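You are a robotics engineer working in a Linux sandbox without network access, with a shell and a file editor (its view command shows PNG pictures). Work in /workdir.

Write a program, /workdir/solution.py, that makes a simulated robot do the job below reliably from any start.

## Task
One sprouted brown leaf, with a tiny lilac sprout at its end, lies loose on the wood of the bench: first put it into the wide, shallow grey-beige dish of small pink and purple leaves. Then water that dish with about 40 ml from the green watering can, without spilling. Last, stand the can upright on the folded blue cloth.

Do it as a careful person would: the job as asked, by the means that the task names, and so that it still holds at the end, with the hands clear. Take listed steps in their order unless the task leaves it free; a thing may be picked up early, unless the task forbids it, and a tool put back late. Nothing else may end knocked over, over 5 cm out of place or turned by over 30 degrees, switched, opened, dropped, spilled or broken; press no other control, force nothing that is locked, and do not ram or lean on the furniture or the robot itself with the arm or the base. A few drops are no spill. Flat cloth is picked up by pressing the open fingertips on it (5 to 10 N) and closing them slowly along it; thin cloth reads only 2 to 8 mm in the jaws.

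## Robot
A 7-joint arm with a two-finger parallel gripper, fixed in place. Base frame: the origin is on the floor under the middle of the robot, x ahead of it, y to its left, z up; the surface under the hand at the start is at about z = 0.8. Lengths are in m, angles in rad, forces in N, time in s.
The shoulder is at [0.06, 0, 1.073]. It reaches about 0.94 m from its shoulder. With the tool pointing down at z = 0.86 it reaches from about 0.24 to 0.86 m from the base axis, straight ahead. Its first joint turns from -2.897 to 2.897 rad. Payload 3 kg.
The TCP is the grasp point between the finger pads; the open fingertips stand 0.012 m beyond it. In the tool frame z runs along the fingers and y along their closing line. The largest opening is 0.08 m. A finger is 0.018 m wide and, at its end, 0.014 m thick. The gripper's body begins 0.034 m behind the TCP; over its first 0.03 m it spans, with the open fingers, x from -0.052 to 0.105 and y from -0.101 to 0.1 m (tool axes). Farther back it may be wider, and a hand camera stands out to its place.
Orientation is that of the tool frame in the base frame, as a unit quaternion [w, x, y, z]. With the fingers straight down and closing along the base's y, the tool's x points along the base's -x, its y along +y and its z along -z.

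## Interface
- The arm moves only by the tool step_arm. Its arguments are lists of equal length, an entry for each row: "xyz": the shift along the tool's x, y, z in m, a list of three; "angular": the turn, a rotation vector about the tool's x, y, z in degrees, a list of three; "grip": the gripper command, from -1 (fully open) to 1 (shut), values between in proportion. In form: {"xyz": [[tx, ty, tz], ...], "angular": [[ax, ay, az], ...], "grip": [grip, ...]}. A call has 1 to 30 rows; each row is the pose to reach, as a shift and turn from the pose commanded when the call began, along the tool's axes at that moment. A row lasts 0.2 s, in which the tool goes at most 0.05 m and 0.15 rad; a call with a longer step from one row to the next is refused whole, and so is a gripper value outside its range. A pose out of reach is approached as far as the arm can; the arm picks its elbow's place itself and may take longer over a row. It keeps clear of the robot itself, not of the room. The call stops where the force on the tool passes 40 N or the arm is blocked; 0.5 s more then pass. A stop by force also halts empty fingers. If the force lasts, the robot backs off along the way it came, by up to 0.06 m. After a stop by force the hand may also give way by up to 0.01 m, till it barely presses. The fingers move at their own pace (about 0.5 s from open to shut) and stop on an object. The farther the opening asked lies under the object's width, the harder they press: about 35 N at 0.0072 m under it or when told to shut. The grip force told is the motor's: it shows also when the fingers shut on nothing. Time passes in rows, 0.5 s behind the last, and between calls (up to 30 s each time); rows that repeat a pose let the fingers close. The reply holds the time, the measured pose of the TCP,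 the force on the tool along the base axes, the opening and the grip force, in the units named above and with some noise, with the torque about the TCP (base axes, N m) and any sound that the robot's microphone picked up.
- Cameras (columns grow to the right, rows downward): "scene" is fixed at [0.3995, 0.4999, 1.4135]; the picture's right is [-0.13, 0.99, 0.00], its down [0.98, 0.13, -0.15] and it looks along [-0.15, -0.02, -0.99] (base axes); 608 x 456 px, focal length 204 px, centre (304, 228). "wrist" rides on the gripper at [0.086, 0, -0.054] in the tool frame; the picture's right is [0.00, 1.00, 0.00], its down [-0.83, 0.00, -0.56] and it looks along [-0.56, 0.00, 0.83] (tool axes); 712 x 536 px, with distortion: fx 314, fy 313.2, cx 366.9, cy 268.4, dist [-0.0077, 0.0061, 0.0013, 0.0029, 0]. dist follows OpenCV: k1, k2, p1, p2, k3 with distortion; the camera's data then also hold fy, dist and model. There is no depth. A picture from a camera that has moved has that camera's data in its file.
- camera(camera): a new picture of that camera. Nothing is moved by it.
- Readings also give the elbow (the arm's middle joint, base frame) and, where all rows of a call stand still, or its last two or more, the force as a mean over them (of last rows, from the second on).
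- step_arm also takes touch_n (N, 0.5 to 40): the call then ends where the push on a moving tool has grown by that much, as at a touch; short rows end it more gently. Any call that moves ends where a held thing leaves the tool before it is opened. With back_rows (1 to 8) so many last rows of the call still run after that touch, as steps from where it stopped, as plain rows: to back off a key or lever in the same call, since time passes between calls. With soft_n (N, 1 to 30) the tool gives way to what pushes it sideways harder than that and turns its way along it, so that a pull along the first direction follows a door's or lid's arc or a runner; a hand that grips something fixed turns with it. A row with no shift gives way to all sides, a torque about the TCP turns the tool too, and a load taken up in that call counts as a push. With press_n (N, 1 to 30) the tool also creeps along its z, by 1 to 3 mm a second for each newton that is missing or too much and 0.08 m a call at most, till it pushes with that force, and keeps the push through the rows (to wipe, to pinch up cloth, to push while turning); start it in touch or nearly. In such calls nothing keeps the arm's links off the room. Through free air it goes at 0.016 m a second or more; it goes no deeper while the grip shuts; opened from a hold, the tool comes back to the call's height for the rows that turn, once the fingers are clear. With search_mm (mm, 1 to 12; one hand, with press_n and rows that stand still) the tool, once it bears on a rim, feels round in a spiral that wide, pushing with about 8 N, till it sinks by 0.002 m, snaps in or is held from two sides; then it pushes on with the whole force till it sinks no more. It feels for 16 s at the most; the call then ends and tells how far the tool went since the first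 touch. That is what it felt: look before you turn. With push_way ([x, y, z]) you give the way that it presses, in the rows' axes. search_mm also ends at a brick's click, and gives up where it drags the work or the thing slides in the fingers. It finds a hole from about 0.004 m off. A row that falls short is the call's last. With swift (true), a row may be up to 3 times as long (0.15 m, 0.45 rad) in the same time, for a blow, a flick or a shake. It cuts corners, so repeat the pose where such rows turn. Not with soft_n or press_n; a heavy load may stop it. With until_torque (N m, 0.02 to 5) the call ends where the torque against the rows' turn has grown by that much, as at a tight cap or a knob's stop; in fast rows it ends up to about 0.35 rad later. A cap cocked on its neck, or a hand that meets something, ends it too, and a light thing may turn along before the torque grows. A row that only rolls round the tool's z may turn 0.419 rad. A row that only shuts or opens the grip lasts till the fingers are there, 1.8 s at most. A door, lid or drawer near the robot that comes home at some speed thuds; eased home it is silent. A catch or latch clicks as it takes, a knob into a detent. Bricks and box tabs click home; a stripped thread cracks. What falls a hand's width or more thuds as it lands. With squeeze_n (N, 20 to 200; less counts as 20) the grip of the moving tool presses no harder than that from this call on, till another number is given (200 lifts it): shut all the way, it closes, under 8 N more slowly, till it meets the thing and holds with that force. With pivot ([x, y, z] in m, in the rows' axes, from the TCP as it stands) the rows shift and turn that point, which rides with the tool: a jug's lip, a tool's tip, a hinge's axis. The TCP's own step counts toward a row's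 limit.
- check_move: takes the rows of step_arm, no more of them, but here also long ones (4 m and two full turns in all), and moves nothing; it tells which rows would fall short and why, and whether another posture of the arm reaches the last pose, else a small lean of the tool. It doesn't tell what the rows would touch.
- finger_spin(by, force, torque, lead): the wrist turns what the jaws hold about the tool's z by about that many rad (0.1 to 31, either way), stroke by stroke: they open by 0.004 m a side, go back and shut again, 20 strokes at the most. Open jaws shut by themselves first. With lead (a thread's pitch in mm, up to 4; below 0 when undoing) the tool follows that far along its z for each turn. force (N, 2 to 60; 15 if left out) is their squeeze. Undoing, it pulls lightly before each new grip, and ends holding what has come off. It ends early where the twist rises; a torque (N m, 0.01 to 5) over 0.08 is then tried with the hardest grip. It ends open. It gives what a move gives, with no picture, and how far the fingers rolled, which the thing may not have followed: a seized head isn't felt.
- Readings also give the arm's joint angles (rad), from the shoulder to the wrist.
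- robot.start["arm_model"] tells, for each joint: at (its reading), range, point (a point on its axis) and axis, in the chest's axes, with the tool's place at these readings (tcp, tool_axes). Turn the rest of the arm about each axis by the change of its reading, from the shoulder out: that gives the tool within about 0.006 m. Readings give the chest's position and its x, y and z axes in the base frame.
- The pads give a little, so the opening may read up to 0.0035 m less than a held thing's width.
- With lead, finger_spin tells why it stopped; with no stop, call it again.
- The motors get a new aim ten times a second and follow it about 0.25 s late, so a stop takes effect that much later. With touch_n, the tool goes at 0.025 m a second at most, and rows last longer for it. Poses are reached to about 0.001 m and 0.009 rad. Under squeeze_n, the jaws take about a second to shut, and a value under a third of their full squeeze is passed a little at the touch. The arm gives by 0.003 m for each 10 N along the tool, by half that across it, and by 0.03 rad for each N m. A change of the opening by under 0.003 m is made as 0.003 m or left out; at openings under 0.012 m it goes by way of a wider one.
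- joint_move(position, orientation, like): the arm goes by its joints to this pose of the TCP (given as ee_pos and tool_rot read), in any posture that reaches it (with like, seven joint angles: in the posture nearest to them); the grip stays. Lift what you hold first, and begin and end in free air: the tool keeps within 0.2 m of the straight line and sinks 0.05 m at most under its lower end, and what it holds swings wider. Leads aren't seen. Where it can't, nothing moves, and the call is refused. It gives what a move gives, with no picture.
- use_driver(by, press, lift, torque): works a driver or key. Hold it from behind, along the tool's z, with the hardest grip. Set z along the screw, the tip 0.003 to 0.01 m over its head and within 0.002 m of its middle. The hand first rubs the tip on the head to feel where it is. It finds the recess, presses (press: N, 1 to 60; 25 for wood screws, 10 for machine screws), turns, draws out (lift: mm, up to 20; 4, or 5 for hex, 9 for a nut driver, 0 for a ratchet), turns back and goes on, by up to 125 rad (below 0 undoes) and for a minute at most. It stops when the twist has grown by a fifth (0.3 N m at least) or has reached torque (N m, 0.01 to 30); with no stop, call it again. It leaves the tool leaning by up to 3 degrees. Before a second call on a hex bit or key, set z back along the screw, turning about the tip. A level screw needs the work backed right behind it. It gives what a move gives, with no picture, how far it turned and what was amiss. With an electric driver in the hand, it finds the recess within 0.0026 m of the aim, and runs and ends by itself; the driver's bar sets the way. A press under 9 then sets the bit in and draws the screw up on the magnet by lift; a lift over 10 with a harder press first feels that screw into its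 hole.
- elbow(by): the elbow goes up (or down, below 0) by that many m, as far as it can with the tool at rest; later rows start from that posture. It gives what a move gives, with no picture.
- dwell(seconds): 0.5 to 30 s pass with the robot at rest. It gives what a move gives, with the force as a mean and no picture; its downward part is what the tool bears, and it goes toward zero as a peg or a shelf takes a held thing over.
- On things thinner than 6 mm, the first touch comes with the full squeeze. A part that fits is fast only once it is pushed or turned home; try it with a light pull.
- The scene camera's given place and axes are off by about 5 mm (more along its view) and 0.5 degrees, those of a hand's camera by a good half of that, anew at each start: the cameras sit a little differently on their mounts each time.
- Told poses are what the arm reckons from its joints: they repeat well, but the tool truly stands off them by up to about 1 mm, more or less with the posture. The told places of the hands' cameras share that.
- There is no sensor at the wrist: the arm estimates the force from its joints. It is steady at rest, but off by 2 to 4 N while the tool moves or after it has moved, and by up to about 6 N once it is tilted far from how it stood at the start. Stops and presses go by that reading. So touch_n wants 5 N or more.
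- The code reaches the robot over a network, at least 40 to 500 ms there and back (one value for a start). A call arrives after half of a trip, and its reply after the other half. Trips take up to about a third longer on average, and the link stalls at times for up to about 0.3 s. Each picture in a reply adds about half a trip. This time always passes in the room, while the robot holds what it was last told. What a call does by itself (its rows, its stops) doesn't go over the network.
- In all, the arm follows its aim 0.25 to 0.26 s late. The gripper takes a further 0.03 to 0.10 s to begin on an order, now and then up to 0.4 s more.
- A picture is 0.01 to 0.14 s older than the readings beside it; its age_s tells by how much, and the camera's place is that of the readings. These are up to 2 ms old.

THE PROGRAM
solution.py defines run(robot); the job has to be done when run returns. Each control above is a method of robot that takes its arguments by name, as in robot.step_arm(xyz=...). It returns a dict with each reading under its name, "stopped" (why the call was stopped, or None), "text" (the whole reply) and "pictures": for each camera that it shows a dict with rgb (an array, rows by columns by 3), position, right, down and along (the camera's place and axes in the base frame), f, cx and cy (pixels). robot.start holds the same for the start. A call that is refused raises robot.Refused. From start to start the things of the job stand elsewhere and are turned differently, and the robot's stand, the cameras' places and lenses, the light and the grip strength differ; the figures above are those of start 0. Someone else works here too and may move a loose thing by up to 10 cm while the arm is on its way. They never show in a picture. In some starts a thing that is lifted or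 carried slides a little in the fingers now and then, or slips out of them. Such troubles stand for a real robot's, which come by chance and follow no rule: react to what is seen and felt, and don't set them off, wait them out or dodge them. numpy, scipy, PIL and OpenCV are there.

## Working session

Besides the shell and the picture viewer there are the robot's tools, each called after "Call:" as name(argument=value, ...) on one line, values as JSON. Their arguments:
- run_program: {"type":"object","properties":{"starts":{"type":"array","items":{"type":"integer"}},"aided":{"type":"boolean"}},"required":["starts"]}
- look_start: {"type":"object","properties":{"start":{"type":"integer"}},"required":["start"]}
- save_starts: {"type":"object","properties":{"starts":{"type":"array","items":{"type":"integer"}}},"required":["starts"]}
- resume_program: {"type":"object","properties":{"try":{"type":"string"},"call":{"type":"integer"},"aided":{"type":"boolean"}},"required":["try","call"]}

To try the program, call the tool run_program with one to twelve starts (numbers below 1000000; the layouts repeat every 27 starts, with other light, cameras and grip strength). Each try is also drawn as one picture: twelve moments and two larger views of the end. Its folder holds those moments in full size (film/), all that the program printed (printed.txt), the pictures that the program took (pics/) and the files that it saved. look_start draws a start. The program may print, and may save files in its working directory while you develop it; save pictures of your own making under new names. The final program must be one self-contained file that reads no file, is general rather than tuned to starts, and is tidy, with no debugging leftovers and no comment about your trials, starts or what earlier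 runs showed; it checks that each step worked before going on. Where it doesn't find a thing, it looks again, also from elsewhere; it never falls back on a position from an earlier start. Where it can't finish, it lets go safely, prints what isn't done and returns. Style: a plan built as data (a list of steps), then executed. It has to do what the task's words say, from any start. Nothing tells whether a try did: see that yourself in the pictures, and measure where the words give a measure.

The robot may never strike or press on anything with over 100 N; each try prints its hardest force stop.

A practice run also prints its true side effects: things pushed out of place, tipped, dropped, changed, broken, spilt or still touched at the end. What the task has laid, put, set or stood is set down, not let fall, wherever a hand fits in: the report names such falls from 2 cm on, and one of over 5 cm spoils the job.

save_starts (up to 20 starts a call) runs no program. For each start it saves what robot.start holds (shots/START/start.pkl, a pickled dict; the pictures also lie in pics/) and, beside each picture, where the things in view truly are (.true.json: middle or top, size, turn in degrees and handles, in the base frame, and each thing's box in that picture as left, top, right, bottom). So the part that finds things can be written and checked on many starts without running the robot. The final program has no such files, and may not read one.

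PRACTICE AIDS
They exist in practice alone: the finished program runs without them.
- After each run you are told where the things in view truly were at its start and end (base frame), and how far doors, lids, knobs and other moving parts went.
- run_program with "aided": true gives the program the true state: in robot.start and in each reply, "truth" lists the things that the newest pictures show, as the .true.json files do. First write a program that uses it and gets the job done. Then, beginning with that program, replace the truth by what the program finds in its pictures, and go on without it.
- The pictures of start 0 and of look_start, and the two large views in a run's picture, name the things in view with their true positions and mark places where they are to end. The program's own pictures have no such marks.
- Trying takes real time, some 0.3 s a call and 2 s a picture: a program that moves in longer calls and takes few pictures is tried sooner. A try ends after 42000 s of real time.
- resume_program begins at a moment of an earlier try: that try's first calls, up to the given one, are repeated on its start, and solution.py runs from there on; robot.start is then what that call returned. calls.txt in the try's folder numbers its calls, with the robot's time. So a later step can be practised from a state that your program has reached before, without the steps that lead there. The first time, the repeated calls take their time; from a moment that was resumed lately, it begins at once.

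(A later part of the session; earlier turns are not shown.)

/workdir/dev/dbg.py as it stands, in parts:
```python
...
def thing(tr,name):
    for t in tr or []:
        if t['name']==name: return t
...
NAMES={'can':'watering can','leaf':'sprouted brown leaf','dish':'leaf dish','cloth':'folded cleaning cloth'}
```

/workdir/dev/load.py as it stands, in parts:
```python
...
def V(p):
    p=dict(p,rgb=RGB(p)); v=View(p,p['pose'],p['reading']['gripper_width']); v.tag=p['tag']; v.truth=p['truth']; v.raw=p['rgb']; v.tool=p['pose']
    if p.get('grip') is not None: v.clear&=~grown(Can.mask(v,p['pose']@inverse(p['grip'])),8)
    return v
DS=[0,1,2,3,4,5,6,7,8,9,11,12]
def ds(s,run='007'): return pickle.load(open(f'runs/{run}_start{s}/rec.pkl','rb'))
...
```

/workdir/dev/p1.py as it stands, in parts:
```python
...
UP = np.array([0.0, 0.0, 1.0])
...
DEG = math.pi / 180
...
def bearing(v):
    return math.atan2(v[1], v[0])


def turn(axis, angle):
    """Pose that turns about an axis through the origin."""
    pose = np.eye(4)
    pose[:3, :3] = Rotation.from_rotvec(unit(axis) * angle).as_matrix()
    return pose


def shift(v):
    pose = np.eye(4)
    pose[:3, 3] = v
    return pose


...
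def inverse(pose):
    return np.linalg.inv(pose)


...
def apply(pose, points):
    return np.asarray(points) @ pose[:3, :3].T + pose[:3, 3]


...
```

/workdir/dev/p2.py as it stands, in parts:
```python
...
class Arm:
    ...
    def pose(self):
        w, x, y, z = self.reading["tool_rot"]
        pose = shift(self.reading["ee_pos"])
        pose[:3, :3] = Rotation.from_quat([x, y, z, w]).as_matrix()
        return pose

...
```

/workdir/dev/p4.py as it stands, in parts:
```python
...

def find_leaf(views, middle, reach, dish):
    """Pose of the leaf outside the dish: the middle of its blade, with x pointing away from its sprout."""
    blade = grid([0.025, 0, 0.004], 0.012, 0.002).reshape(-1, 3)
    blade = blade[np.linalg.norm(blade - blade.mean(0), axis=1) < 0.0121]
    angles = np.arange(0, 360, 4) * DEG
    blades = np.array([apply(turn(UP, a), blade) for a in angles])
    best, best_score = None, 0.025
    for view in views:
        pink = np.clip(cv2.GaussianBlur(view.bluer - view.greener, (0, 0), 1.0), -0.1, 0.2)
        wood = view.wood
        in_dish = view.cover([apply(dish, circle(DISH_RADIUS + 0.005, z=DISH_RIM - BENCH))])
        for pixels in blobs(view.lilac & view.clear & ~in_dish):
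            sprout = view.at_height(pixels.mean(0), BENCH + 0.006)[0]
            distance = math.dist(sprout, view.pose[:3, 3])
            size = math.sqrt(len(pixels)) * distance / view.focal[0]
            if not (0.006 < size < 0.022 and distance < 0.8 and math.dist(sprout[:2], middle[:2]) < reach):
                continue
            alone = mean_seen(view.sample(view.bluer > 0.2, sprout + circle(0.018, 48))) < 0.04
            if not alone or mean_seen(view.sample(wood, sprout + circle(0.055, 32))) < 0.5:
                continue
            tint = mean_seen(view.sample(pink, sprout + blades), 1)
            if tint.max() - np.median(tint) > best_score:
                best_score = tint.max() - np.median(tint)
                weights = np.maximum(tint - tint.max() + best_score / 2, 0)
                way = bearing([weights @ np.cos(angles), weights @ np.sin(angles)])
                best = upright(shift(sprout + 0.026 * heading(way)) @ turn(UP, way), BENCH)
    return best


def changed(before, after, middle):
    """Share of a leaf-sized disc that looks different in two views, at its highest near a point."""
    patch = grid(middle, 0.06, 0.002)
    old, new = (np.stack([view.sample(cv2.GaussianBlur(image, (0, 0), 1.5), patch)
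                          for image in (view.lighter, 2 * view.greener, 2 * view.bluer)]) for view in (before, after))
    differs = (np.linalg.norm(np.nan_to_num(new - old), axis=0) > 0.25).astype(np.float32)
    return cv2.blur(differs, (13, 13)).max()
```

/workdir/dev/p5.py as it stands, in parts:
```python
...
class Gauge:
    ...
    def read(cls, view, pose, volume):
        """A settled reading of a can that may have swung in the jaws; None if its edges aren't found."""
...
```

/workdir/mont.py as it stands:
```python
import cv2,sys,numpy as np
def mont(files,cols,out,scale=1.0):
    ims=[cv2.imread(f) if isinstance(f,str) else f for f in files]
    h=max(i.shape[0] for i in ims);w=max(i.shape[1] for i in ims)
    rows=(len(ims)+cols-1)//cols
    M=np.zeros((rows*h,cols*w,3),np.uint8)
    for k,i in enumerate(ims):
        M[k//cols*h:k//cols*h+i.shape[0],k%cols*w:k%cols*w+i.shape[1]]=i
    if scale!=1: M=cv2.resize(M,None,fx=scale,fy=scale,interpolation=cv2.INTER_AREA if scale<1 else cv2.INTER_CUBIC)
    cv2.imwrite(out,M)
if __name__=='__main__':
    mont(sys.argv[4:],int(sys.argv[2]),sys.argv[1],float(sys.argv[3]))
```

```bash
cd /workdir && cat dev/p7.py
```

```text
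# ---------------------------------------------------------------------- the job

DOSE = 40.0
HOVER = shift([0, 0, -0.075])
SIGHT_LINE = shift([0.086, 0, -0.054]) @ axes([-0.44, 0, 0.9], -X_AXIS)    # from the camera, clear of the fingers
SURVEY = [(0.386, 0.416, (80, 45, 10, -25, -60)), (0.55, 0.35, (97, 62, 27, -8, -43, -78))]
WIDTHS = {"leaf": (0.012, 0.052), "can": (0.010, 0.024)}


def raised(pose, height):
    return shift(height * UP) @ pose


def tips_at(height, pitch):
    """Pose of a tool that points down, pitched about its closing line, with its tips at a height."""
    below = 0.012 * math.cos(pitch) + 0.009 * abs(math.sin(pitch))
    return shift((height + below) * UP) @ turn(Y_AXIS, -pitch) @ DOWN


def handle_grip(point, pitch, lean=0.0, yaw=math.pi):
    """The tool's pose in the can's frame. With this yaw the camera looks into the can from the spout's side."""
    return shift(point) @ turn(Y_AXIS, -pitch) @ turn(X_AXIS, lean) @ turn(UP, yaw) @ DOWN @ shift(0.002 * UP)


def options(make, cost, *values):
    """What `make` gives for each mix of the values, and the cost of each."""
    mixes = list(product(*values))
    return np.array([make(*mix) for mix in mixes]), np.array([cost(*mix) for mix in mixes], float)


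LEAF_GRIPS = options(lambda yaw, pitch: turn(UP, yaw * DEG) @ tips_at(0.003, pitch * DEG),
                     lambda yaw, pitch: abs((yaw + 90) % 180 - 90) / 30 + abs(pitch) / 20,
                     range(0, 360, 15), (0, -15, 15, -30, 30))
POURING_GRIPS = options(lambda pitch: handle_grip(Can.HOLD, pitch * DEG),
                        lambda pitch: abs(pitch - 15) / 10, (15, 20, 25))
CARRYING_GRIPS = options(lambda pitch, lean, yaw: handle_grip(Can.BALANCE, pitch * DEG, lean * DEG, yaw),
                         lambda pitch, lean, yaw: abs(pitch) / 50 + abs(lean) / 6,
                         range(-50, 51, 10), range(-30, 31, 5), (0, math.pi))


class Job:
    def __init__(self, robot):
        self.arm = Arm(robot)
        self.room = Room(self.arm)
        self.places = self.room.places
        self.held = None
        self.grip = None      # the tool's pose in the frame of the held can
        self.hang = None      # the can's pose in the tool's frame, where the gauge can see it
        self.volume = 400.0
        self.full = None

    # Moving and looking

    def travel(self, goal):
        pace = dict(speed=0.15, spin=0.5) if self.held == "can" else {}
        self.arm.move(self.room.route(goal, self.grip), **pace)
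        self.check_hold()

    def view(self):
        """A picture of the bench, with what the hand holds left out."""
        view = self.arm.view()
        if self.held == "can":
            view.clear &= ~grown(Can.mask(view, self.arm.pose @ inverse(self.grip)), 8)
        elif self.held == "leaf":
            view.clear &= ~view.cover([apply(self.arm.pose, list(product((-0.03, 0.03), (-0.02, 0.02), (-0.008, 0.008))))])
        self.room.add(view)
        return view

    def find(self, name, views, middle, reach):
        """Tells whether the thing is seen within reach of a point, and notes its place."""
        if name == "leaf":
            place = find_leaf(views, middle, reach, self.places["dish"]) if "dish" in self.places else None
        else:
            place = {"dish": find_dish, "can": find_can, "cloth": find_cloth}[name](views, middle, reach)
        if place is not None:
            self.room.note(name, place)
        return place is not None

    def survey(self, *names):
        """Looks over the bench till the places of these things are known."""
        def missing():
            return [name for name in names if name not in self.places]

        def promise(way):
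            known = [self.arm.pose, *self.places.values()]
            return sum(abs(way * DEG - bearing(pose[:3, 3] - self.room.foot)) for pose in known)

        if not missing():
            return
        if self.held == "can":
            self.park_can()
        for distance, height, ways in SURVEY:
            views, ways = [], list(ways)
            while ways:
                way = min(ways, key=promise)
                ways.remove(way)
                self.travel(self.room.from_polar(way * DEG, distance, height, way * DEG, 0, 0))
                views.append(self.view())
                for name in missing():
                    self.find(name, views, self.room.foot, 1.05)
                if not missing():
                    return
        raise Trouble(f"no {' and no '.join(missing())} is to be seen")

    def vantages(self, name):
        """Tool poses that give a good view of a thing, and the cost of each."""
        place = self.places[name]
        if self.held == "can":
            spot = shift([*place[:2, 3], BENCH + 0.13])
            return options(lambda way, side: spot @ turn(UP, way * DEG) @ shift([0.04, side, 0]) @ self.grip,
                           lambda way, side: 0, range(0, 360, 15), (-0.23, 0.23))
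        target = apply(place, [0.04, 0, 0.1] if name == "can" else [0, 0, 0])
        out = bearing(target - self.room.foot)

        def look(side, dip):
            way = heading(out + side * DEG)
            along = way * math.cos(dip * DEG) - UP * math.sin(dip * DEG)
            return shift(target - 0.36 * along) @ axes(along, UP) @ inverse(SIGHT_LINE)

        return options(look, lambda side, dip: abs(side) / 100 + abs(dip - 62) / 30, (0, -35, 35), (45, 58, 70))

    def look_at(self, name):
        """Finds a thing anew from nearby, as it may have been moved; from other sides too if need be."""
        poses, costs = self.vantages(name)
        tried = []
        for pose in poses[self.room.ranked(poses[:, None], costs, self.grip)]:
            if len(tried) < 3 and all(gap(pose, other)[0] > 0.1 for other in tried):
                tried.append(pose)
                self.travel(pose)
                if self.hang is not None:
                    self.gauge()
                if self.find(name, [self.view()], self.places[name][:3, 3], 0.16):
                    return
        del self.places[name]
        raise Trouble(f"the {name} isn't where it was")

    # Taking and letting go

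    def grips_in_reach(self, name, grips, costs):
        poses = self.places[name] @ grips
        paths = np.stack([poses @ HOVER, poses, raised(poses, 0.04)], 1)
        return grips[self.room.ranked(paths, costs, None)]

    def sight(self, name):
        """Tells whether the thing under the hand still lies as it was noted, and notes how it lies."""
        place, views = self.places[name], [self.view()]
        if name == "leaf":
            seen = find_leaf(views, place[:3, 3], 0.16, self.places["dish"])
        else:
            seen = Can.fit(views, place)
        if seen is None:
            self.look_at(name)
            return False
        self.room.note(name, seen)
        distance, angle = gap(place, seen)
        return distance < 0.012 and angle < (0.35 if name == "leaf" else 0.07)

    def take(self, name, choices, shut):
        """Grips a thing in the best of the grips that are in reach, and lifts it."""
        for _ in range(5):
            grips = self.grips_in_reach(name, *choices)
            if not len(grips):
                raise Trouble(f"the {name} is out of reach")
            self.travel(self.places[name] @ grips[0] @ HOVER)
            if self.sight(name):
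                break
        else:
            raise Trouble(f"the {name} isn't seen clearly")
        goal = self.places[name] @ grips[0]
        self.arm.move([goal @ shift([0, 0, -0.04]), goal], speed=0.05, touch_n=12)
        shut()
        self.held, self.grip = name, grips[0] if name == "can" else None
        self.check_hold()
        self.arm.move([raised(self.arm.pose, 0.04)], speed=0.05)
        self.check_hold()

    def holding(self):
        narrowest, widest = WIDTHS.get(self.held, (0, 0))
        return narrowest < self.arm.width < widest and self.arm.squeeze > 0.5

    def check_hold(self):
        if self.held and not self.holding():
            raise Trouble(f"the {self.held} isn't in the fingers")

    def let_go(self, opening=Arm.OPENING):
        """Opens the fingers and draws them clear."""
        self.arm.jaws(opening, rows=4)
        self.held = self.grip = self.hang = None
        self.arm.follow([self.arm.pose @ HOVER], speed=0.08)
        if opening < Arm.OPENING:
            self.arm.jaws(Arm.OPENING)

    def recover(self):
        """After a trouble: keeps what is still held, with the can upright, or else frees the hand."""
        if self.holding():
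            if self.held == "can":
                self.tip(-tilt_of(self.arm.pose @ inverse(self.grip)))
            return
        if self.held in self.places:
            under = self.arm.pose if self.grip is None else self.arm.pose @ inverse(self.grip)
            self.places[self.held] = upright(under, self.places[self.held][2, 3])
        self.let_go()

    def put_away(self):
        """Sets down whatever is still held."""
        if self.held == "can":
            self.park_can()
        elif self.held == "leaf":
            home = self.places["leaf"] @ self.grips_in_reach("leaf", *LEAF_GRIPS)[0]
            self.travel(home @ HOVER)
            self.arm.follow([raised(home, 0.003)], speed=0.03, touch_n=6)
            self.let_go()

    # The leaf

    def pick_leaf(self):
        if self.held != "leaf":
            self.take("leaf", LEAF_GRIPS, lambda: self.arm.pinch(0.05, 0.012, force=1.4))

    def lay_leaf(self):
        self.look_at("dish")
        dish = self.places["dish"]
        out = upright(dish, 0) @ turn(UP, bearing(dish[:3, 3] - self.room.foot))
        goals, costs = options(
            lambda short, pitch, yaw: (out @ shift([-short, 0, 0]) @ tips_at(DISH_LEAVES + 0.003, pitch * DEG)
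                                       @ turn(UP, yaw)),
            lambda short, pitch, yaw: 20 * short + pitch / 30,
            (0, 0.02, 0.04, 0.06), (0, 7, 14, 21, 28), (0, math.pi))
        goal = goals[self.room.best(np.stack([goals @ HOVER, goals], 1), costs, None)]
        self.travel(goal @ HOVER)
        before = self.view()
        if self.find("dish", [before], dish[:3, 3], 0.16) and apart(dish, self.places["dish"]) > 0.03:
            raise Trouble("the dish has been moved")
        self.arm.follow([goal], speed=0.03, touch_n=8)
        if gap(self.arm.pose, goal)[0] > 0.015 and self.holding():
            raise Trouble("the leaf didn't get down into the dish")
        self.let_go(self.arm.width + 0.018)
        share = changed(before, self.view(), goal[:3, 3] - 0.008 * UP)
        log('changed', share)

    # The can

    def take_can(self):
        """Takes the can so that the gauge sees into it; stands it nearer first if that grip is out of reach."""
        if self.hang is not None:
            return
        if self.held == "can":
            self.park_can()
        self.look_at("can")
        if not len(self.grips_in_reach("can", *POURING_GRIPS)):
            self.take("can", CARRYING_GRIPS, lambda: self.arm.jaws(0, rows=6, squeeze_n=20))
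            self.park_can()
        self.take("can", POURING_GRIPS, lambda: self.arm.jaws(0, rows=6, squeeze_n=200))
        self.hang = inverse(self.grip)
        self.gauge()

    def gauge(self):
        """Notes how the can hangs and how full it is. Gives its tilt, and whether the water was seen."""
        for _ in range(3):
            reading = Gauge.read(self.arm.view(), self.arm.pose @ self.hang, self.volume)
            if reading is not None:
                break
            self.arm.rest(1.0)
        else:
            self.hang = None
            raise Trouble("the can doesn't hang as it should")
        self.hang = inverse(self.arm.pose) @ reading.pose
        self.grip = handle_grip(Can.HOLD, math.atan2(self.hang[2, 0], -self.hang[2, 2]))
        self.volume = reading.volume or self.volume
        return tilt_of(reading.pose), reading.volume is not None

    def tip(self, angle, point=Can.HOLD):
        """Tips the can's spout down by an angle, about a point of the can."""
        can = self.arm.pose @ inverse(self.grip)
        self.arm.move([can @ about(point, turn(Y_AXIS, angle)) @ self.grip], spin=0.2)

    def water_left(self):
        """Millilitres in the can at rest, as a mean of several readings."""
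        volumes = []
        for _ in range(4):
            self.arm.rest(0.8)
            if self.gauge()[1]:
                volumes.append(self.volume)
        if len(volumes) < 3:
            self.hang = None
            raise Trouble("the water in the can isn't seen")
        return np.median(volumes)

    def bring_can_to_dish(self):
        self.look_at("dish")
        dish = self.places["dish"]
        out = upright(dish, BENCH + 0.25) @ turn(UP, bearing(dish[:3, 3] - self.room.foot))
        handles, costs = options(lambda way, short: out @ turn(UP, way * DEG) @ shift([-0.172 - short, 0, 0]),
                                 lambda way, short: abs(way) / 60 + 15 * short,
                                 range(-50, 31, 10), (0.01, 0.025, 0.04, 0.055))
        paths = np.stack([handles @ turn(Y_AXIS, tilt * DEG) @ shift(-Can.HOLD) @ self.grip
                          for tilt in (0, 20, 42)], 1)
        self.travel(paths[self.room.best(paths, costs, self.grip), 0])

    def tip_to_brink(self):
        """Tips the can till the water stands just under the spout's lip, and measures it there."""
        for _ in range(12):
            self.arm.rest(1.0)
            short = -self.gauge()[0] + Water.onset(self.volume) - 2.5 * DEG
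            if short < 0.7 * DEG:
                self.volume = self.water_left()
                self.full = self.full or self.volume
                return
            self.tip(min(short, 10 * DEG))
        self.hang = None
        raise Trouble("the can doesn't tip with the hand")

    def pour(self):
        """Tips on in small steps, each time till the flow ends, and back once the dose is out."""
        goal, volumes = self.full - DOSE, [self.volume] * 3
        for _ in range(120):
            tilt, seen = self.gauge()
            volumes.append(self.volume)
            if self.volume < goal + 2.5 or not seen or tilt > Water.onset(max(goal, 5)) + 3 * DEG:
                break
            if len(volumes) >= 3 and volumes[-3] - volumes[-1] < 1.2:
                step = np.clip((self.volume - goal) / 45, 0.15, 0.7) * DEG
                self.tip(max(step, Water.onset(self.volume) - 2 * DEG - tilt))
                volumes = []
            self.arm.rest(0.7)
        self.tip(-4 * DEG)
        poured = self.full - self.water_left()
        self.tip(-self.gauge()[0])
        if poured < 0.85 * DOSE:
            raise Trouble(f"only {poured:.0f} ml are poured")
        print(f"Poured {poured:.0f} ml.")

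    def set_down(self, goals, costs):
        """Stands the can at the best of these poses, by touch, and lets go."""
        tools = goals @ self.grip
        goal = goals[self.room.best(np.stack([raised(tools, 0.05), tools, tools @ HOVER], 1), costs, self.grip)]
        self.travel(raised(goal, 0.05) @ self.grip)
        if self.hang is not None:
            self.gauge()
        self.arm.move([raised(goal, 0.028) @ self.grip], speed=0.05, spin=0.2)
        for _ in range(4):
            height = (self.arm.pose @ inverse(self.grip))[2, 3] - goal[2, 3]
            self.arm.follow([raised(self.arm.pose, -height - 0.008)], speed=0.012, touch_n=7)
            self.check_hold()
            tilt = 0 if self.hang is None else self.gauge()[0]
            if abs(tilt) > 2.5 * DEG:
                self.tip(-tilt, point=np.sign(tilt) * Can.BODY[0, 1] * X_AXIS)
            elif (self.arm.pose @ inverse(self.grip))[2, 3] < goal[2, 3] + 0.012:
                self.room.note("can", upright(self.arm.pose @ inverse(self.grip), goal[2, 3]))
                self.let_go()
                return
        raise Trouble("the can doesn't get down onto its place")

    def park_can(self):
        """Stands the can on bare wood, where it can be taken for pouring."""
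        spots, here = self.room.free_spots(), self.arm.pose @ inverse(self.grip)
        if not len(spots):
            spots = self.places["can"][None, :3, 3]
        goals, costs = options(lambda spot, way: shift(spot) @ turn(UP, way * DEG),
                               lambda spot, way: (3 * math.dist(spot, spots.mean(0))
                                                  + 0.1 * abs(wrap(way * DEG - bearing(here[:3, 0])))),
                               spots, range(0, 360, 30))
        tools = goals @ POURING_GRIPS[0][0]
        self.set_down(goals, costs + self.room.rate(np.stack([tools, tools @ HOVER], 1), POURING_GRIPS[0][0]))

    def stand_can(self):
        self.look_at("cloth")
        self.set_down(*options(lambda way: self.places["cloth"] @ turn(UP, way * DEG) @ shift([-0.008, 0, 0]),
                               lambda way: 0, range(0, 360, 10)))

    def check_can(self):
        self.look_at("can")
        self.look_at("cloth")
        if apart(self.places["can"], self.places["cloth"]) > 0.035:
            raise Trouble("the can doesn't stand in the middle of the cloth")


# --------------------------------------------------------------------- the plan

@dataclass(frozen=True)
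class Step:
    aim: str
    things: tuple
    actions: tuple
    tries: int = 5


PLAN = [
    Step("put the leaf into the dish", ("dish", "leaf", "can", "cloth"),
         (Job.pick_leaf, Job.lay_leaf)),
    Step("water the dish", ("dish", "can"),
         (Job.take_can, Job.bring_can_to_dish, Job.tip_to_brink, Job.pour)),
    Step("stand the can on the cloth", ("can", "cloth"),
         (Job.take_can, Job.stand_can, Job.check_can)),
]


def attempt(robot, *actions):
    """Runs the actions in turn. Tells whether all of them worked."""
    try:
        for action in actions:
            action()
    except (Trouble, robot.Refused) as trouble:
        print(f"Trouble: {trouble}.")
        return False
    return True


def carry_out(robot, job, step):
    for _ in range(step.tries):
        if attempt(robot, partial(job.survey, *step.things), *(partial(action, job) for action in step.actions)):
            return True
        attempt(robot, job.recover)
    return False


def run(robot):
    job = Job(robot)
    for number, step in enumerate(PLAN):
        if not carry_out(robot, job, step):
            attempt(robot, job.put_away)
            print("Not done: " + "; ".join(left.aim for left in PLAN[number:]) + ".")
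            return
    print("Done.")
```

```bash
cd /workdir && cat dev/dbg.py dev/trace.py dev/load.py
```

```text
import pickle,time
REC={'pics':[],'log':[]}
def thing(tr,name):
    for t in tr or []:
        if t['name']==name: return t
def can_pose(t,z=0.8):
    return shift([t['centre'][0],t['centre'][1],z])@turn(UP,math.radians(t['yaw'])+math.pi)@shift([-0.049,0,0])
NAMES={'can':'watering can','leaf':'sprouted brown leaf','dish':'leaf dish','cloth':'folded cleaning cloth'}

LOG=open('log.txt','w'); STACK=[]; JOB=[]
np.set_printoptions(precision=3,suppress=True,linewidth=200)
def log(*a): print('%6.1f'%JOB[0].arm.reading['clock'],' '*len(STACK),*a,file=LOG,flush=True)
def ps(P): return 'None' if P is None else '(%.3f %.3f %.3f h%.0f)'%(*P[:3,3],bearing(P[:3,0])/DEG)
def wrapm(cls,name,after=None,enter=False):
    f=getattr(cls,name)
    def g(self,*a,**k):
        if enter: name=='survey' and all(x in self.places for x in a) or log('>',name,*[x for x in a if isinstance(x,str)])
        STACK.append(name)
        try: r=f(self,*a,**k)
        except Trouble as e:
            if not hasattr(e,'told'): e.told=1; log('!!',name,e)
            raise
        finally: STACK.pop()
        if after: after(self,r,*a,**k)
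        return r
    setattr(cls,name,g)
def err(name,P):
    t=thing(REC['pics'][-1].get('truth'),NAMES[name])
    if not t or P is None: return ''
    T=can_pose(t) if name=='can' else shift(t['centre'])@turn(UP,t['yaw']*DEG)
    return 'err %s %.0f'%(np.round(apply(inverse(T),P[:3,3])[:2]*1000),wrap(bearing(P[:3,0])-bearing(T[:3,0]))/DEG)
for n in 'survey look_at take let_go recover put_away pick_leaf lay_leaf take_can bring_can_to_dish tip_to_brink pour set_down park_can stand_can check_can check_leaf'.split():
    if hasattr(Job,n): wrapm(Job,n,enter=True)
wrapm(Job,'find',lambda s,r,name,*a: log('find',name,r and ps(s.places[name]),r and err(name,s.places[name]),'share %.2f'%Can.share if name=='can' and r else find_dish.last if name=='dish' else ''))
wrapm(Job,'sight',lambda s,r,name: log('sight',name,r,ps(s.places[name]),err(name,s.places[name]),'share %.2f'%Can.share if name=='can' else ''))
wrapm(Job,'gauge',lambda s,r: log('gauge tilt %.1f V %.1f %s pitch %.1f off %s Fz %s'%(r[0]/DEG,s.volume,'' if r[1] else 'UNSEEN',math.atan2(s.hang[2,0],-s.hang[2,2])/DEG,np.round((inverse(s.hang)[:3,3]-s.grip[:3,3])*1000),s.arm.reading.get('mean force',[0,0,None])[2])))
wrapm(Job,'tip',lambda s,r,a,**k: log('tip %.2f'%(a/DEG),k or ''))
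wrapm(Job,'travel',lambda s,r,g: log('travel',np.round(s.room.polar(g)/[DEG,.01,.01,DEG,DEG,DEG]),'route %d cost %.2f len %.2f'%s.room.last,'q',np.round(s.arm.joints,2)))
wrapm(Room,'ranked',lambda s,r,p,*a: log('ranked',len(r),'of',len(p),r[:1] and int(r[0]),np.round(s.last,2)))
wrapm(Arm,'send',lambda s,r,p,**k: (not r or k) and log('send',r,k,'z %.4f aim %.4f'%(s.pose[2,3],p[-1][2,3]),'w',s.width,s.reading['gripper_force'],'F',s.reading['ft_force'],s.reading['stopped'] or '',[x for x in s.reading if 'reach' in x or 'sound' in x or 'hear' in x] or ''))
_run=run; _init=Job.__init__
def init(self,robot):
    _init(self,robot); JOB.append(self); cam=robot.camera
    def camera(**k):
        res=cam(**k); p=dict(res['pictures'][k['camera']]); A=self.arm
        p.update(truth=res.get('truth'),tag='/'.join(STACK),pose=A.pose,reading={k:v for k,v in A.reading.items() if k not in('pictures','truth')},grip=self.grip,hang=self.hang,volume=self.volume,places=dict(self.places))
        p['n']=len(REC['pics']); p['rgb']=cv2.imencode('.png',np.asarray(p['rgb']))[1] if 'pour' not in STACK else None
        REC['pics'].append(p); return res
    robot.camera=camera
Job.__init__=init
def run(robot):
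    try: _run(robot)
    finally:
        REC['bare']=JOB[0].room.bare; pickle.dump(REC,open('rec.pkl','wb'))
import glob,sys,time
for f in sorted(glob.glob('dev/p[0-9].py')): exec(compile(open(f).read(),f,'exec'))
exec(open('dev/dbg.py').read())
sys.path.insert(0,'.')
from mont import mont
def RGB(p): return p['rgb'] if p['rgb'].ndim==3 else cv2.imdecode(p['rgb'],1)
def V(p):
    p=dict(p,rgb=RGB(p)); v=View(p,p['pose'],p['reading']['gripper_width']); v.tag=p['tag']; v.truth=p['truth']; v.raw=p['rgb']; v.tool=p['pose']
    if p.get('grip') is not None: v.clear&=~grown(Can.mask(v,p['pose']@inverse(p['grip'])),8)
    return v
DS=[0,1,2,3,4,5,6,7,8,9,11,12]
def ds(s,run='007'): return pickle.load(open(f'runs/{run}_start{s}/rec.pkl','rb'))
def u8(x,lo,hi): return cv2.cvtColor(np.clip((np.nan_to_num(x)-lo)/(hi-lo)*255,0,255).astype('u1'),cv2.COLOR_GRAY2BGR)
```

```bash
cd /workdir && cat dev/e8.py dev/o8.py; ls runs | tr '\n' ' '; cat dev/t1.py | head -50
```

```text
def _run(robot):
    J=Job(robot); A=J.arm; rng=np.random.default_rng(int(1e4*abs(A.pose[0,3]))); out=[]
    def order(w):
        t=A.reading['clock']; A.grip=1-2*w/0.08
        A.reading=robot.step_arm(xyz=[[0,0,0]],angular=[[0,0,0]],grip=[A.grip])
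        return (A.reading['clock']-t,A.width*1000,A.squeeze,bool(A.reading['stopped']))
    def wait(t=0.5):
        A.rest(t); return (0,A.width*1000,A.squeeze,0)
    J.survey('dish','leaf','can'); home=J.places['leaf']; dish=J.places['dish']
    gs=np.array([turn(UP,(13+s)*DEG)@tips_at(0.0015,0) for s in (90,-90)])
    g=J.grips_in_reach('leaf',gs,np.zeros(2))[0]; side=90 if np.allclose(g,gs[0]) else -90; J.travel(home@g@HOVER); log('flip',side)
    for k in range(N):
        P=find_leaf([J.view()],A.pose[:3,3],0.2,dish); t=thing(REC['pics'][-1]['truth'],NAMES['leaf']); REC['pics'][-1]['rgb']=None
        if P is None or t['centre'][2]>0.83: log('lost'); break
        T=shift([*t['centre'][:2],0.8])@turn(UP,(t['yaw']+139)*DEG); seen=inverse(T)@P
        dy=rng.uniform(-0.003,0.003); dyaw=rng.uniform(2,18)
        G=shift([-0.004,0.003+dy,0])@turn(UP,(dyaw+side)*DEG)@tips_at(0.0015,0); goal=P@G
        A.follow([goal@shift([0,0,-0.03]),goal],speed=0.08)
        seq=[order(0.0515),wait(),wait()]
        Q=A.pose; ok=A.follow([raised(Q,0.015)],speed=0.05); seq.append((0,A.width*1000,A.squeeze,not ok))
        out.append((dy*1000,dyaw,t['tilt'],(*seen[:2,3]*1000,bearing(seen[:3,0])/DEG),0,seq))
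        A.follow([home@G],speed=0.08)
        order(0.08); A.follow([home@g@HOVER])
    pickle.dump(out,open('out.pkl','wb'))
N=70
import pickle,sys,numpy as np
np.set_printoptions(precision=1,suppress=True)
for r in sys.argv[1:]:
    o=pickle.load(open(f'runs/{r}/out.pkl','rb')); W=np.array([[s[1] for s in x[5]] for x in o]); F=np.array([[s[2] for s in x[5]] for x in o]); S=np.array([x[3] for x in o])
    print(r,len(o),'median',np.median(W,0),np.median(F,0),'min',W.min(0),F.min(0),'stops',np.sum([[s[3] for s in x[5]] for x in o],0),'seen',S.mean(0),S.std(0),[l for l in open(f'runs/{r}/log.txt') if 'flip' in l or 'lost' in l]); n=0
    for k,(dx,dy,t,z,t2,seq) in enumerate(o):
        if W[k].min()<47.5 or F[k,2:].min()<0.7 or F[k].max()>9:
            n+=1
            if n<12: print('  ',k,'%.0f %.0f t%d'%(dx,dy,t),' '.join('%.1f:%.1f%s'%(w,f,'S'*s) for d,w,f,s in seq))
003_start10 004_start10 005_start3 006_start23 007_start0 007_start1 007_start11 007_start12 007_start2 007_start3 007_start4 007_start5 007_start6 007_start7 007_start8 007_start9 008_start10 008_start23 008_start3 009_start11 009_start13 009_start16 009_start17 009_start18 009_start19 009_start25 009_start26 009_start5 009_start6 010_start3 011_start3 012_start3 013_start0 013_start11 013_start26 013_start9 014_start11 015_start11 016_start11 017_start11 018_start11 019_start11 020_start11 021_start11 022_start13 022_start5 022_start6 023_start9 024_start11 025_start13 025_start6 025_start9 exec(open('dev/load.py').read())
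np.set_printoptions(precision=0,suppress=True)
F=np.array([0.06,0,0.8])
for s in DS:
    d=ds(s); vs=[V(p) for p in d['pics']]; S=d['seen']; sv=[v for v in vs if v.tag=='survey']; o=[str(s)]
    T={n:shift(S[m]['centre']) for n,m in NAMES.items()}; T['can']=can_pose(S['watering can']); T['dish'][2,3]=0.8
    e=lambda P,n:'-' if P is None else '%.0f'%(apart(P,T[n])*1000)
    for n,f in (('dish',find_dish),('can',find_can),('cloth',find_cloth),('leaf',lambda *a:find_leaf(*a,T['dish']))):
        o.append(n+' '+' '.join(e(f([v],F,1.05),n) for v in sv)+' all '+e(f(sv,F,1.05),n)+' near '+' '.join(e(f([v],T[n][:3,3]*[1,1,0]+[0.03,0.03,0.8],0.16),n) for v in vs if v.tag==n))
    print(' | '.join(o))
```

```bash
cd /workdir && cat > dev/t9.py <<'EOF'
exec(open('dev/load.py').read())
import json
from PIL import Image
np.set_printoptions(precision=1,suppress=True)
src=open('dev/p4.py').read(); a=src.index('def find_leaf'); b=src.index('def changed')
items=[]
for run in ['025_start6','025_start13','025_start9','020_start11','024_start11','023_start9']:
    try: d=pickle.load(open(f'runs/{run}/rec.pkl','rb'))
    except Exception as e: print(run,e); continue
    fs=sorted(glob.glob(f'runs/{run}/pics/*wrist.png'))
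    for p in d['pics'][2::12]:
        if p['rgb'] is None:
            if p['n']+1>=len(fs): continue
            p=dict(p,rgb=np.array(Image.open(fs[p['n']+1]).convert('RGB')))
        t=thing(p['truth'],NAMES['leaf'])
        if t and t['centre'][2]<0.83: items.append((run,V(p),t,p['places'].get('dish')))
for s in DS:
    d=ds(s)
    for p in d['pics']:
        if p['tag']=='leaf': items.append((f'007_{s}',V(p),d['seen'][NAMES['leaf']],shift(d['seen'][NAMES['dish']]['centre'])))
for run in ['013_start0','013_start9','013_start11']:
    d=pickle.load(open(f'runs/{run}/rec.pkl','rb'))
    for p in d['pics']:
        if p['tag']=='pick_leaf/take/sight' or ('pick_leaf' in p['tag']): items.append((run,V(p),thing(p['truth'],NAMES['leaf']),p['places'].get('dish')))
pickle.dump([(r,v.__dict__,t,d) for r,v,t,d in items],open('dev/leafviews.pkl','wb'))
for bz,sz in ((0.004,0.006),(0,0.006),(-0.003,0.006),(-0.002,0.004),(-0.005,0.008)):
    exec(src[a:b].replace('[0.025, 0, 0.004]',f'[0.025, 0, {bz}]').replace('BENCH + 0.006',f'BENCH + {sz}'))
    out={}
    for run,v,t,dish in items:
        T=shift([*t['centre'][:2],0.8])@turn(UP,(t['yaw']+139)*DEG)
        P=find_leaf([v],T[:3,3],0.2,dish)
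        if P is None: print('none',run); continue
        S=inverse(T)@P; c=apply(inverse(T),v.pose[:3,3])
        out.setdefault(run,[]).append([*S[:2,3]*1000,bearing(S[:3,0])/DEG,bearing(c)/DEG,c[2]*100,math.hypot(*c[:2])*100])
    print('bz',bz,'sz',sz); A=np.array([np.mean(x,0) for x in out.values()])
    if bz in(0.004,-0.003):
        for r,x in out.items(): print('  ',r,len(x),np.mean(x,0))
    print('  all',A[:,:3].mean(0),A[:,:3].std(0))
EOF
python dev/t9.py
```

```text
Traceback (most recent call last):
  File "/workdir/dev/t9.py", line 31, in <module>
    P=find_leaf([v],T[:3,3],0.2,dish)
  File "<string>", line 11, in find_leaf
  File "dev/p1.py", line 74, in apply
    return np.asarray(points) @ pose[:3, :3].T + pose[:3, 3]
                                ~~~~^^^^^^^^
TypeError: 'NoneType' object is not subscriptable
```

```bash
cd /workdir && sed -i "s/P=find_leaf(\[v\],T\[:3,3\],0.2,dish)/P=find_leaf([v],T[:3,3],0.2,dish if dish is not None else shift([5,5,0.8]))/" dev/t9.py && python dev/t9.py
```

```text
none 020_start11
none 020_start11
none 020_start11
none 020_start11
none 020_start11
none 020_start11
none 020_start11
none 020_start11
bz 0.004 sz 0.006
   025_start6 6 [  3.3   3.1  11.9 118.7  14.2   8.9]
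   025_start13 6 [  3.9  -4.5  -6.3 -82.4  14.3   9. ]
   025_start9 6 [  0.5   8.3  10.6 124.7  14.2   9.9]
   024_start11 1 [  8.2  14.6  28.  103.2   6.7   9.4]
   023_start9 41 [   2.9   -4.7   -2.5 -164.6    6.7    7.8]
   007_0 2 [   1.    -3.9   -4.1 -103.8   28.8   11.8]
   007_1 2 [ 2.2  7.2  6.6 81.7 28.7 11.7]
   007_2 2 [  2.2   5.2   8.1 106.2  28.8  11.6]
   007_3 2 [ 3.9  1.7  6.9 81.2 28.8 11.8]
   007_4 2 [  2.8  -1.5  -3.4 -93.5  28.9  11.7]
   007_5 2 [ 4.   4.4  2.6 -8.8 28.8 11.7]
   007_6 2 [ 3.5  4.1  8.7 57.4 28.8 11.5]
   007_7 2 [ 6.3  2.2  8.  36.3 28.8 11.7]
   007_8 2 [   6.2   -2.4   -7.3 -129.2   28.8   11.7]
   007_9 2 [ 4.   9.4  6.5 76.3 28.7 11.8]
   007_11 2 [   1.3    0.1   -7.6 -155.8   28.8   11.7]
   007_12 2 [ 3.8  0.6  5.9 33.5 28.8 11.6]
  all [3.5 2.6 4.3] [1.9 5.2 8.7]
none 020_start11
none 020_start11
none 020_start11
none 020_start11
none 020_start11
none 020_start11
none 020_start11
none 020_start11
bz 0 sz 0.006
  all [3.8 1.9 2.7] [2.2 3.5 4.4]
none 020_start11
none 020_start11
none 020_start11
none 020_start11
none 020_start11
none 020_start11
none 020_start11
none 020_start11
bz -0.003 sz 0.006
   025_start6 6 [  3.8  -1.    2.7 118.7  14.2   8.9]
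   025_start13 6 [  4.   -0.3   2.9 -82.4  14.3   9. ]
   025_start9 6 [  0.9   4.2   1.6 124.7  14.2   9.9]
   024_start11 1 [ 11.2   4.5   4.6 103.2   6.7   9.4]
   023_start9 41 [   3.    -3.5    0.1 -164.6    6.7    7.8]
   007_0 2 [   1.1   -1.2    1.8 -103.8   28.8   11.8]
   007_1 2 [ 2.3  4.4  0.2 81.7 28.7 11.7]
   007_2 2 [  2.5   2.6   2.2 106.2  28.8  11.6]
   007_3 2 [ 4.1 -1.4  0.2 81.2 28.8 11.8]
   007_4 2 [  2.9   1.2   2.5 -93.5  28.9  11.7]
   007_5 2 [ 4.   4.7  3.4 -8.8 28.8 11.7]
   007_6 2 [ 3.7  1.6  3.2 57.4 28.8 11.5]
   007_7 2 [ 6.5  0.6  4.5 36.3 28.8 11.7]
   007_8 2 [   6.4    0.    -2.  -129.2   28.8   11.7]
   007_9 2 [ 4.2  6.7  0.4 76.3 28.7 11.8]
   007_11 2 [   1.5    1.8   -3.8 -155.8   28.8   11.7]
   007_12 2 [ 4.  -1.5  1.3 33.5 28.8 11.6]
  all [3.9 1.4 1.5] [2.4 2.7 2.1]
none 020_start11
none 020_start11
none 020_start11
none 020_start11
none 020_start11
none 020_start11
none 020_start11
none 020_start11
bz -0.002 sz 0.004
  all [3.8 1.2 1.9] [2.3 2.5 2.8]
none 020_start11
none 020_start11
none 020_start11
none 020_start11
none 020_start11
none 020_start11
none 020_start11
none 020_start11
bz -0.005 sz 0.008
  all [3.9 1.4 0.8] [2.5 2.7 2.5]
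```

```bash
cd /workdir && cat dev/lay.py; ls shots | tr '\n' ' '; python - <<'EOF'
import json,glob
f=sorted(glob.glob('shots/0/*'))+sorted(glob.glob('shots/0/pics/*')); print(f)
t=json.load(open([x for x in f if 'scene' in x and 'true' in x][0])); print(json.dumps(t)[:2500])
EOF
```

```text
exec(open('dev/load.py').read())
import json
for s in range(27):
    st=pickle.load(open(f'shots/{s}/start.pkl','rb')); K=Kinematics(st); S=K.shoulder
    tr=json.load(open(f'shots/{s}/pics/000_scene.true.json'))['things']+json.load(open(f'shots/{s}/pics/000_wrist.true.json'))['things']
    def pol(p): v=np.array(p)-S; return '%.2f@%4.0f'%(np.hypot(*v[:2]),bearing(v)/DEG)
    C=can_pose(thing(tr,'watering can')); o=[f'{s:2d}','S z %.3f'%S[2],'can',pol(C[:3,3]),'phi %4.0f'%(wrap(bearing(C[:3,0])-bearing(C[:3,3]-S))/DEG)]
    for n in ('sprouted brown leaf','leaf dish','folded cleaning cloth'):
        t=thing(tr,n); o+=[n.split()[-1],pol(t['centre']) if t else '   ---   ']
    o+=['tcp',pol(st['ee_pos']),'%.2f'%st['ee_pos'][2]]
    print(' '.join(o))
print(K.low,K.high)
0 1 10 11 12 13 14 15 16 17 18 19 2 20 21 22 23 24 25 26 27 28 29 3 30 31 32 33 34 35 36 37 38 39 4 5 6 7 8 9 ['shots/0/pics', 'shots/0/start.pkl', 'shots/0/pics/000_scene.json', 'shots/0/pics/000_scene.png', 'shots/0/pics/000_scene.true.json', 'shots/0/pics/000_wrist.json', 'shots/0/pics/000_wrist.png', 'shots/0/pics/000_wrist.true.json']
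{"time_s": 0.0, "things": [{"name": "sprouted brown leaf", "centre": [0.327, 0.531, 0.809], "size": [0.048, 0.045, 0.021], "yaw": -132.0, "tilt": 42, "foot_top_z": [0.779, 0.838], "box": [313, 229, 324, 247]}, {"name": "leaf dish", "centre": [0.294, 0.825, 0.819], "size": [0.259, 0.259, 0.039], "yaw": 0.0, "tilt": 0, "foot_top_z": [0.8, 0.839], "box": [379, 195, 471, 286]}, {"name": "watering can", "centre": [0.625, 0.67, 0.894], "size": [0.284, 0.092, 0.187], "yaw": -3.0, "tilt": 0, "foot_top_z": [0.8, 0.987], "handles": [[0.687, 0.667, 0.979]], "box": [336, 312, 388, 456]}, {"name": "folded cleaning cloth", "centre": [0.159, 0.361, 0.81], "size": [0.161, 0.168, 0.02], "yaw": -155.0, "tilt": 0, "foot_top_z": [0.799, 0.821], "box": [240, 148, 303, 208]}, {"name": "callused leaf", "centre": [0.039, 0.567, 0.809], "size": [0.035, 0.032, 0.007], "yaw": 0.0, "tilt": 0, "foot_top_z": [0.805, 0.812], "box": [336, 146, 347, 155]}, {"name": "callused leaf", "centre": [0.047, 0.596, 0.81], "size": [0.048, 0.025, 0.01], "yaw": 0.0, "tilt": 0, "foot_top_z": [0.805, 0.815], "box": [346, 146, 354, 159]}, {"name": "callused leaf", "centre": [0.034, 0.624, 0.808], "size": [0.043, 0.036, 0.006], "yaw": 0.0, "tilt": 0, "foot_top_z": [0.805, 0.811], "box": [354, 144, 365, 157]}, {"name": "wide clay saucer", "centre": [0.01, 0.595, 0.811], "size": [0.176, 0.176, 0.022], "yaw": 0.0, "tilt": 0, "foot_top_z": [0.8, 0.822], "box": [324, 120, 379, 167]}, {"name": "callused leaf", "centre": [-0.011, 0.566, 0.809], "size": [0.03, 0.051, 0.008], "yaw": 0.0, "tilt": 0, "foot_top_z": [0.805, 0.813], "box": [335, 131, 350, 141]}, {"name": "sprouted pink leaf", "centre": [0.246, 0.754, 0.824], "size": [0.022, 0.03, 0.013], "yaw": 0.0, "tilt": 0, "foot_top_z": [0.817, 0.83], "box": [393, 216, 404, 224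]}, {"name": "sprouted long green leaf", "centre": [0.024, 0.772, 0.874], "size": [0.037, 0.044, 0.013], "yaw": 0.0, "tilt": 0, "foot_top_z": [0.868, 0.881], "box": [411, 137, 426, 147]}, {"name": "bare long green leaf", "centre": [0.048, 0.785, 0.873], "size": [0.039, 0.031, 0.01], "yaw": 0.0, "tilt": 0, "foot_top_z": [0.868, 0.878], "box": [418, 144, 427, 155]}, {"name": "sprouted yellowed leaf", "centre": [0.001, 0.768, 0.874], "size": [0.028, 0.06, 0.012], "yaw": 0.0, "tilt": 0, "foot_top_z": [0.868, 0.88], "box": [407, 131, 427, 138]}, {"name": "sprouted shrivelled leaf", "centre": [0.277, 0.758, 0.823], "size": [0.032, 0.065, 0.011], "yaw": 0.0, "tilt": 0, "foot_top_z": [0.817, 0.829],
```

View /workdir/start0/pics/000_scene.png

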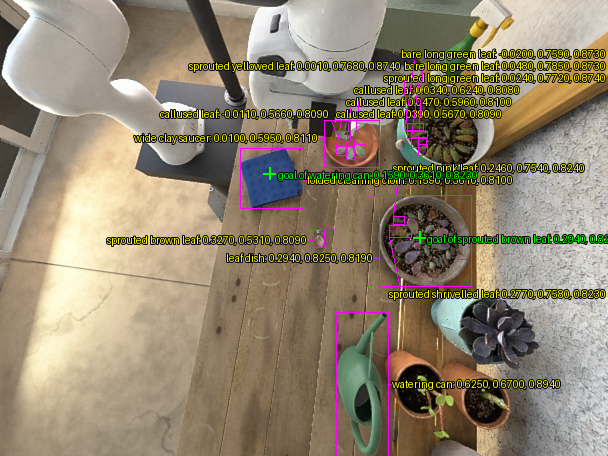

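```bash
cd /workdir && python dev/lay.py
```

```text
 0 S z 1.073 can 0.91@  47 phi  130 leaf 0.59@  63 dish 0.86@  74 cloth 0.37@  75 tcp 0.51@  77 1.10
 1 S z 1.073 can 0.71@  47 phi   22 leaf 0.55@  72 dish 0.84@  81 cloth 0.37@  72 tcp 0.50@  84 1.08
 2 S z 1.073 can 0.76@  46 phi  149 leaf 0.60@  66 dish 0.86@  74 cloth 0.60@  31 tcp 0.49@ 100 1.13
 3 S z 1.073 can 0.73@  57 phi  -96 leaf 0.55@  72 dish 0.84@  81 cloth 0.46@  45 tcp 0.48@  73 1.12
 4 S z 1.073 can 0.72@  44 phi   58 leaf 0.56@  67 dish 0.85@  77 cloth 0.45@  53 tcp 0.42@ 100 1.15
 5 S z 1.073 can 0.81@  41 phi  -20 leaf 0.61@  62 dish 0.86@  74 cloth 0.47@  47 tcp 0.45@  45 1.15
 6 S z 1.073 can 0.74@  40 phi   77 leaf 0.57@  72 dish 0.85@  77 cloth 0.38@  63 tcp 0.44@  51 1.08
 7 S z 1.073 can 0.81@  52 phi  -79 leaf 0.55@  81 dish 0.83@  84 cloth 0.40@  54 tcp 0.47@  98 1.15
 8 S z 1.073 can 0.84@  42 phi  -91 leaf 0.61@  69 dish 0.89@  78 cloth 0.61@  51 tcp 0.53@  69 1.16
 9 S z 1.073 can 0.88@  46 phi  -76 leaf 0.57@  68 dish 0.85@  77 cloth 0.45@  54 tcp 0.52@  65 1.15
10 S z 1.073 can 0.71@  46 phi  113 leaf 0.57@  64 dish 0.85@  77 cloth 0.34@  67 tcp 0.44@ 107 1.17
11 S z 1.073 can 0.58@ -26 phi  120 leaf 0.45@  25 dish 0.74@  16 cloth 0.43@  56 tcp 0.43@ -33 1.09
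12 S z 1.073 can 0.80@  42 phi  162 leaf 0.60@  62 dish 0.86@  74 cloth 0.38@  66 tcp 0.49@  47 1.07
13 S z 1.073 can 0.77@  43 phi  -43 leaf 0.58@  63 dish 0.86@  74 cloth 0.34@  72 tcp 0.50@ 103 1.07
14 S z 1.073 can 0.81@  50 phi  -71 leaf 0.58@  66 dish 0.86@  74 cloth 0.60@  35 tcp 0.40@  97 1.08
15 S z 1.073 can 0.72@  59 phi -154 leaf 0.57@  71 dish 0.84@  81 cloth 0.36@  70 tcp 0.45@  55 1.09
16 S z 1.073 can 0.76@  51 phi  -90 leaf 0.57@  70 dish 0.85@  77 cloth 0.34@  82 tcp 0.39@  75 1.12
17 S z 1.073 can 0.78@  47 phi  -15 leaf 0.56@  65 dish 0.85@  77 cloth 0.51@  43 tcp 0.50@ 104 1.14
18 S z 1.073 can 0.72@  42 phi   74 leaf 0.56@  64 dish 0.86@  74 cloth 0.42@  51 tcp 0.43@  21 1.16
19 S z 1.073 can 0.79@  51 phi  -56 leaf    ---    dish 0.85@  77 cloth 0.45@  48 tcp 0.43@  18 1.16
20 S z 1.073 can 0.53@ -19 phi  -76 leaf 0.46@  25 dish 0.74@  16 cloth 0.38@  48 tcp 0.38@  -9 1.10
21 S z 1.073 can 0.87@  42 phi  116 leaf 0.63@  71 dish 0.89@  78 cloth 0.39@  78 tcp 0.39@  24 1.13
22 S z 1.073 can 0.80@  59 phi  -77 leaf 0.60@  74 dish 0.89@  81 cloth 0.58@  48 tcp 0.54@  85 1.12
23 S z 1.073 can 0.68@  46 phi    2 leaf 0.55@  65 dish 0.85@  77 cloth 0.38@  59 tcp 0.44@  48 1.08
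24 S z 1.073 can 0.90@ -58 phi  129 leaf 0.54@ -35 dish 0.77@ -22 cloth 0.34@ -52 tcp 0.38@ -13 1.15
25 S z 1.073 can 0.76@  43 phi  -68 leaf 0.53@  71 dish 0.84@  81 cloth 0.39@  55 tcp 0.50@ 103 1.17
26 S z 1.073 can 0.67@  57 phi  -55 leaf 0.57@  71 dish 0.84@  81 cloth 0.32@  81 tcp 0.50@ 110 1.12
[-2.86234 -1.72788 -2.86234  0.5     -2.86234  0.1     -3.64774] [2.86234 1.72788 2.86234 3.03687 2.86234 3.12414 2.07694]
```

```bash
cd /workdir && for s in 9 0; do echo == $s; awk '/> pour/,/> take_can/' runs/013_start$s/log.txt | cut -c1-90 | sed 's/off.*//' | tr -s ' ' | paste - - | head -40; done
```

```text
== 9
== 0
```

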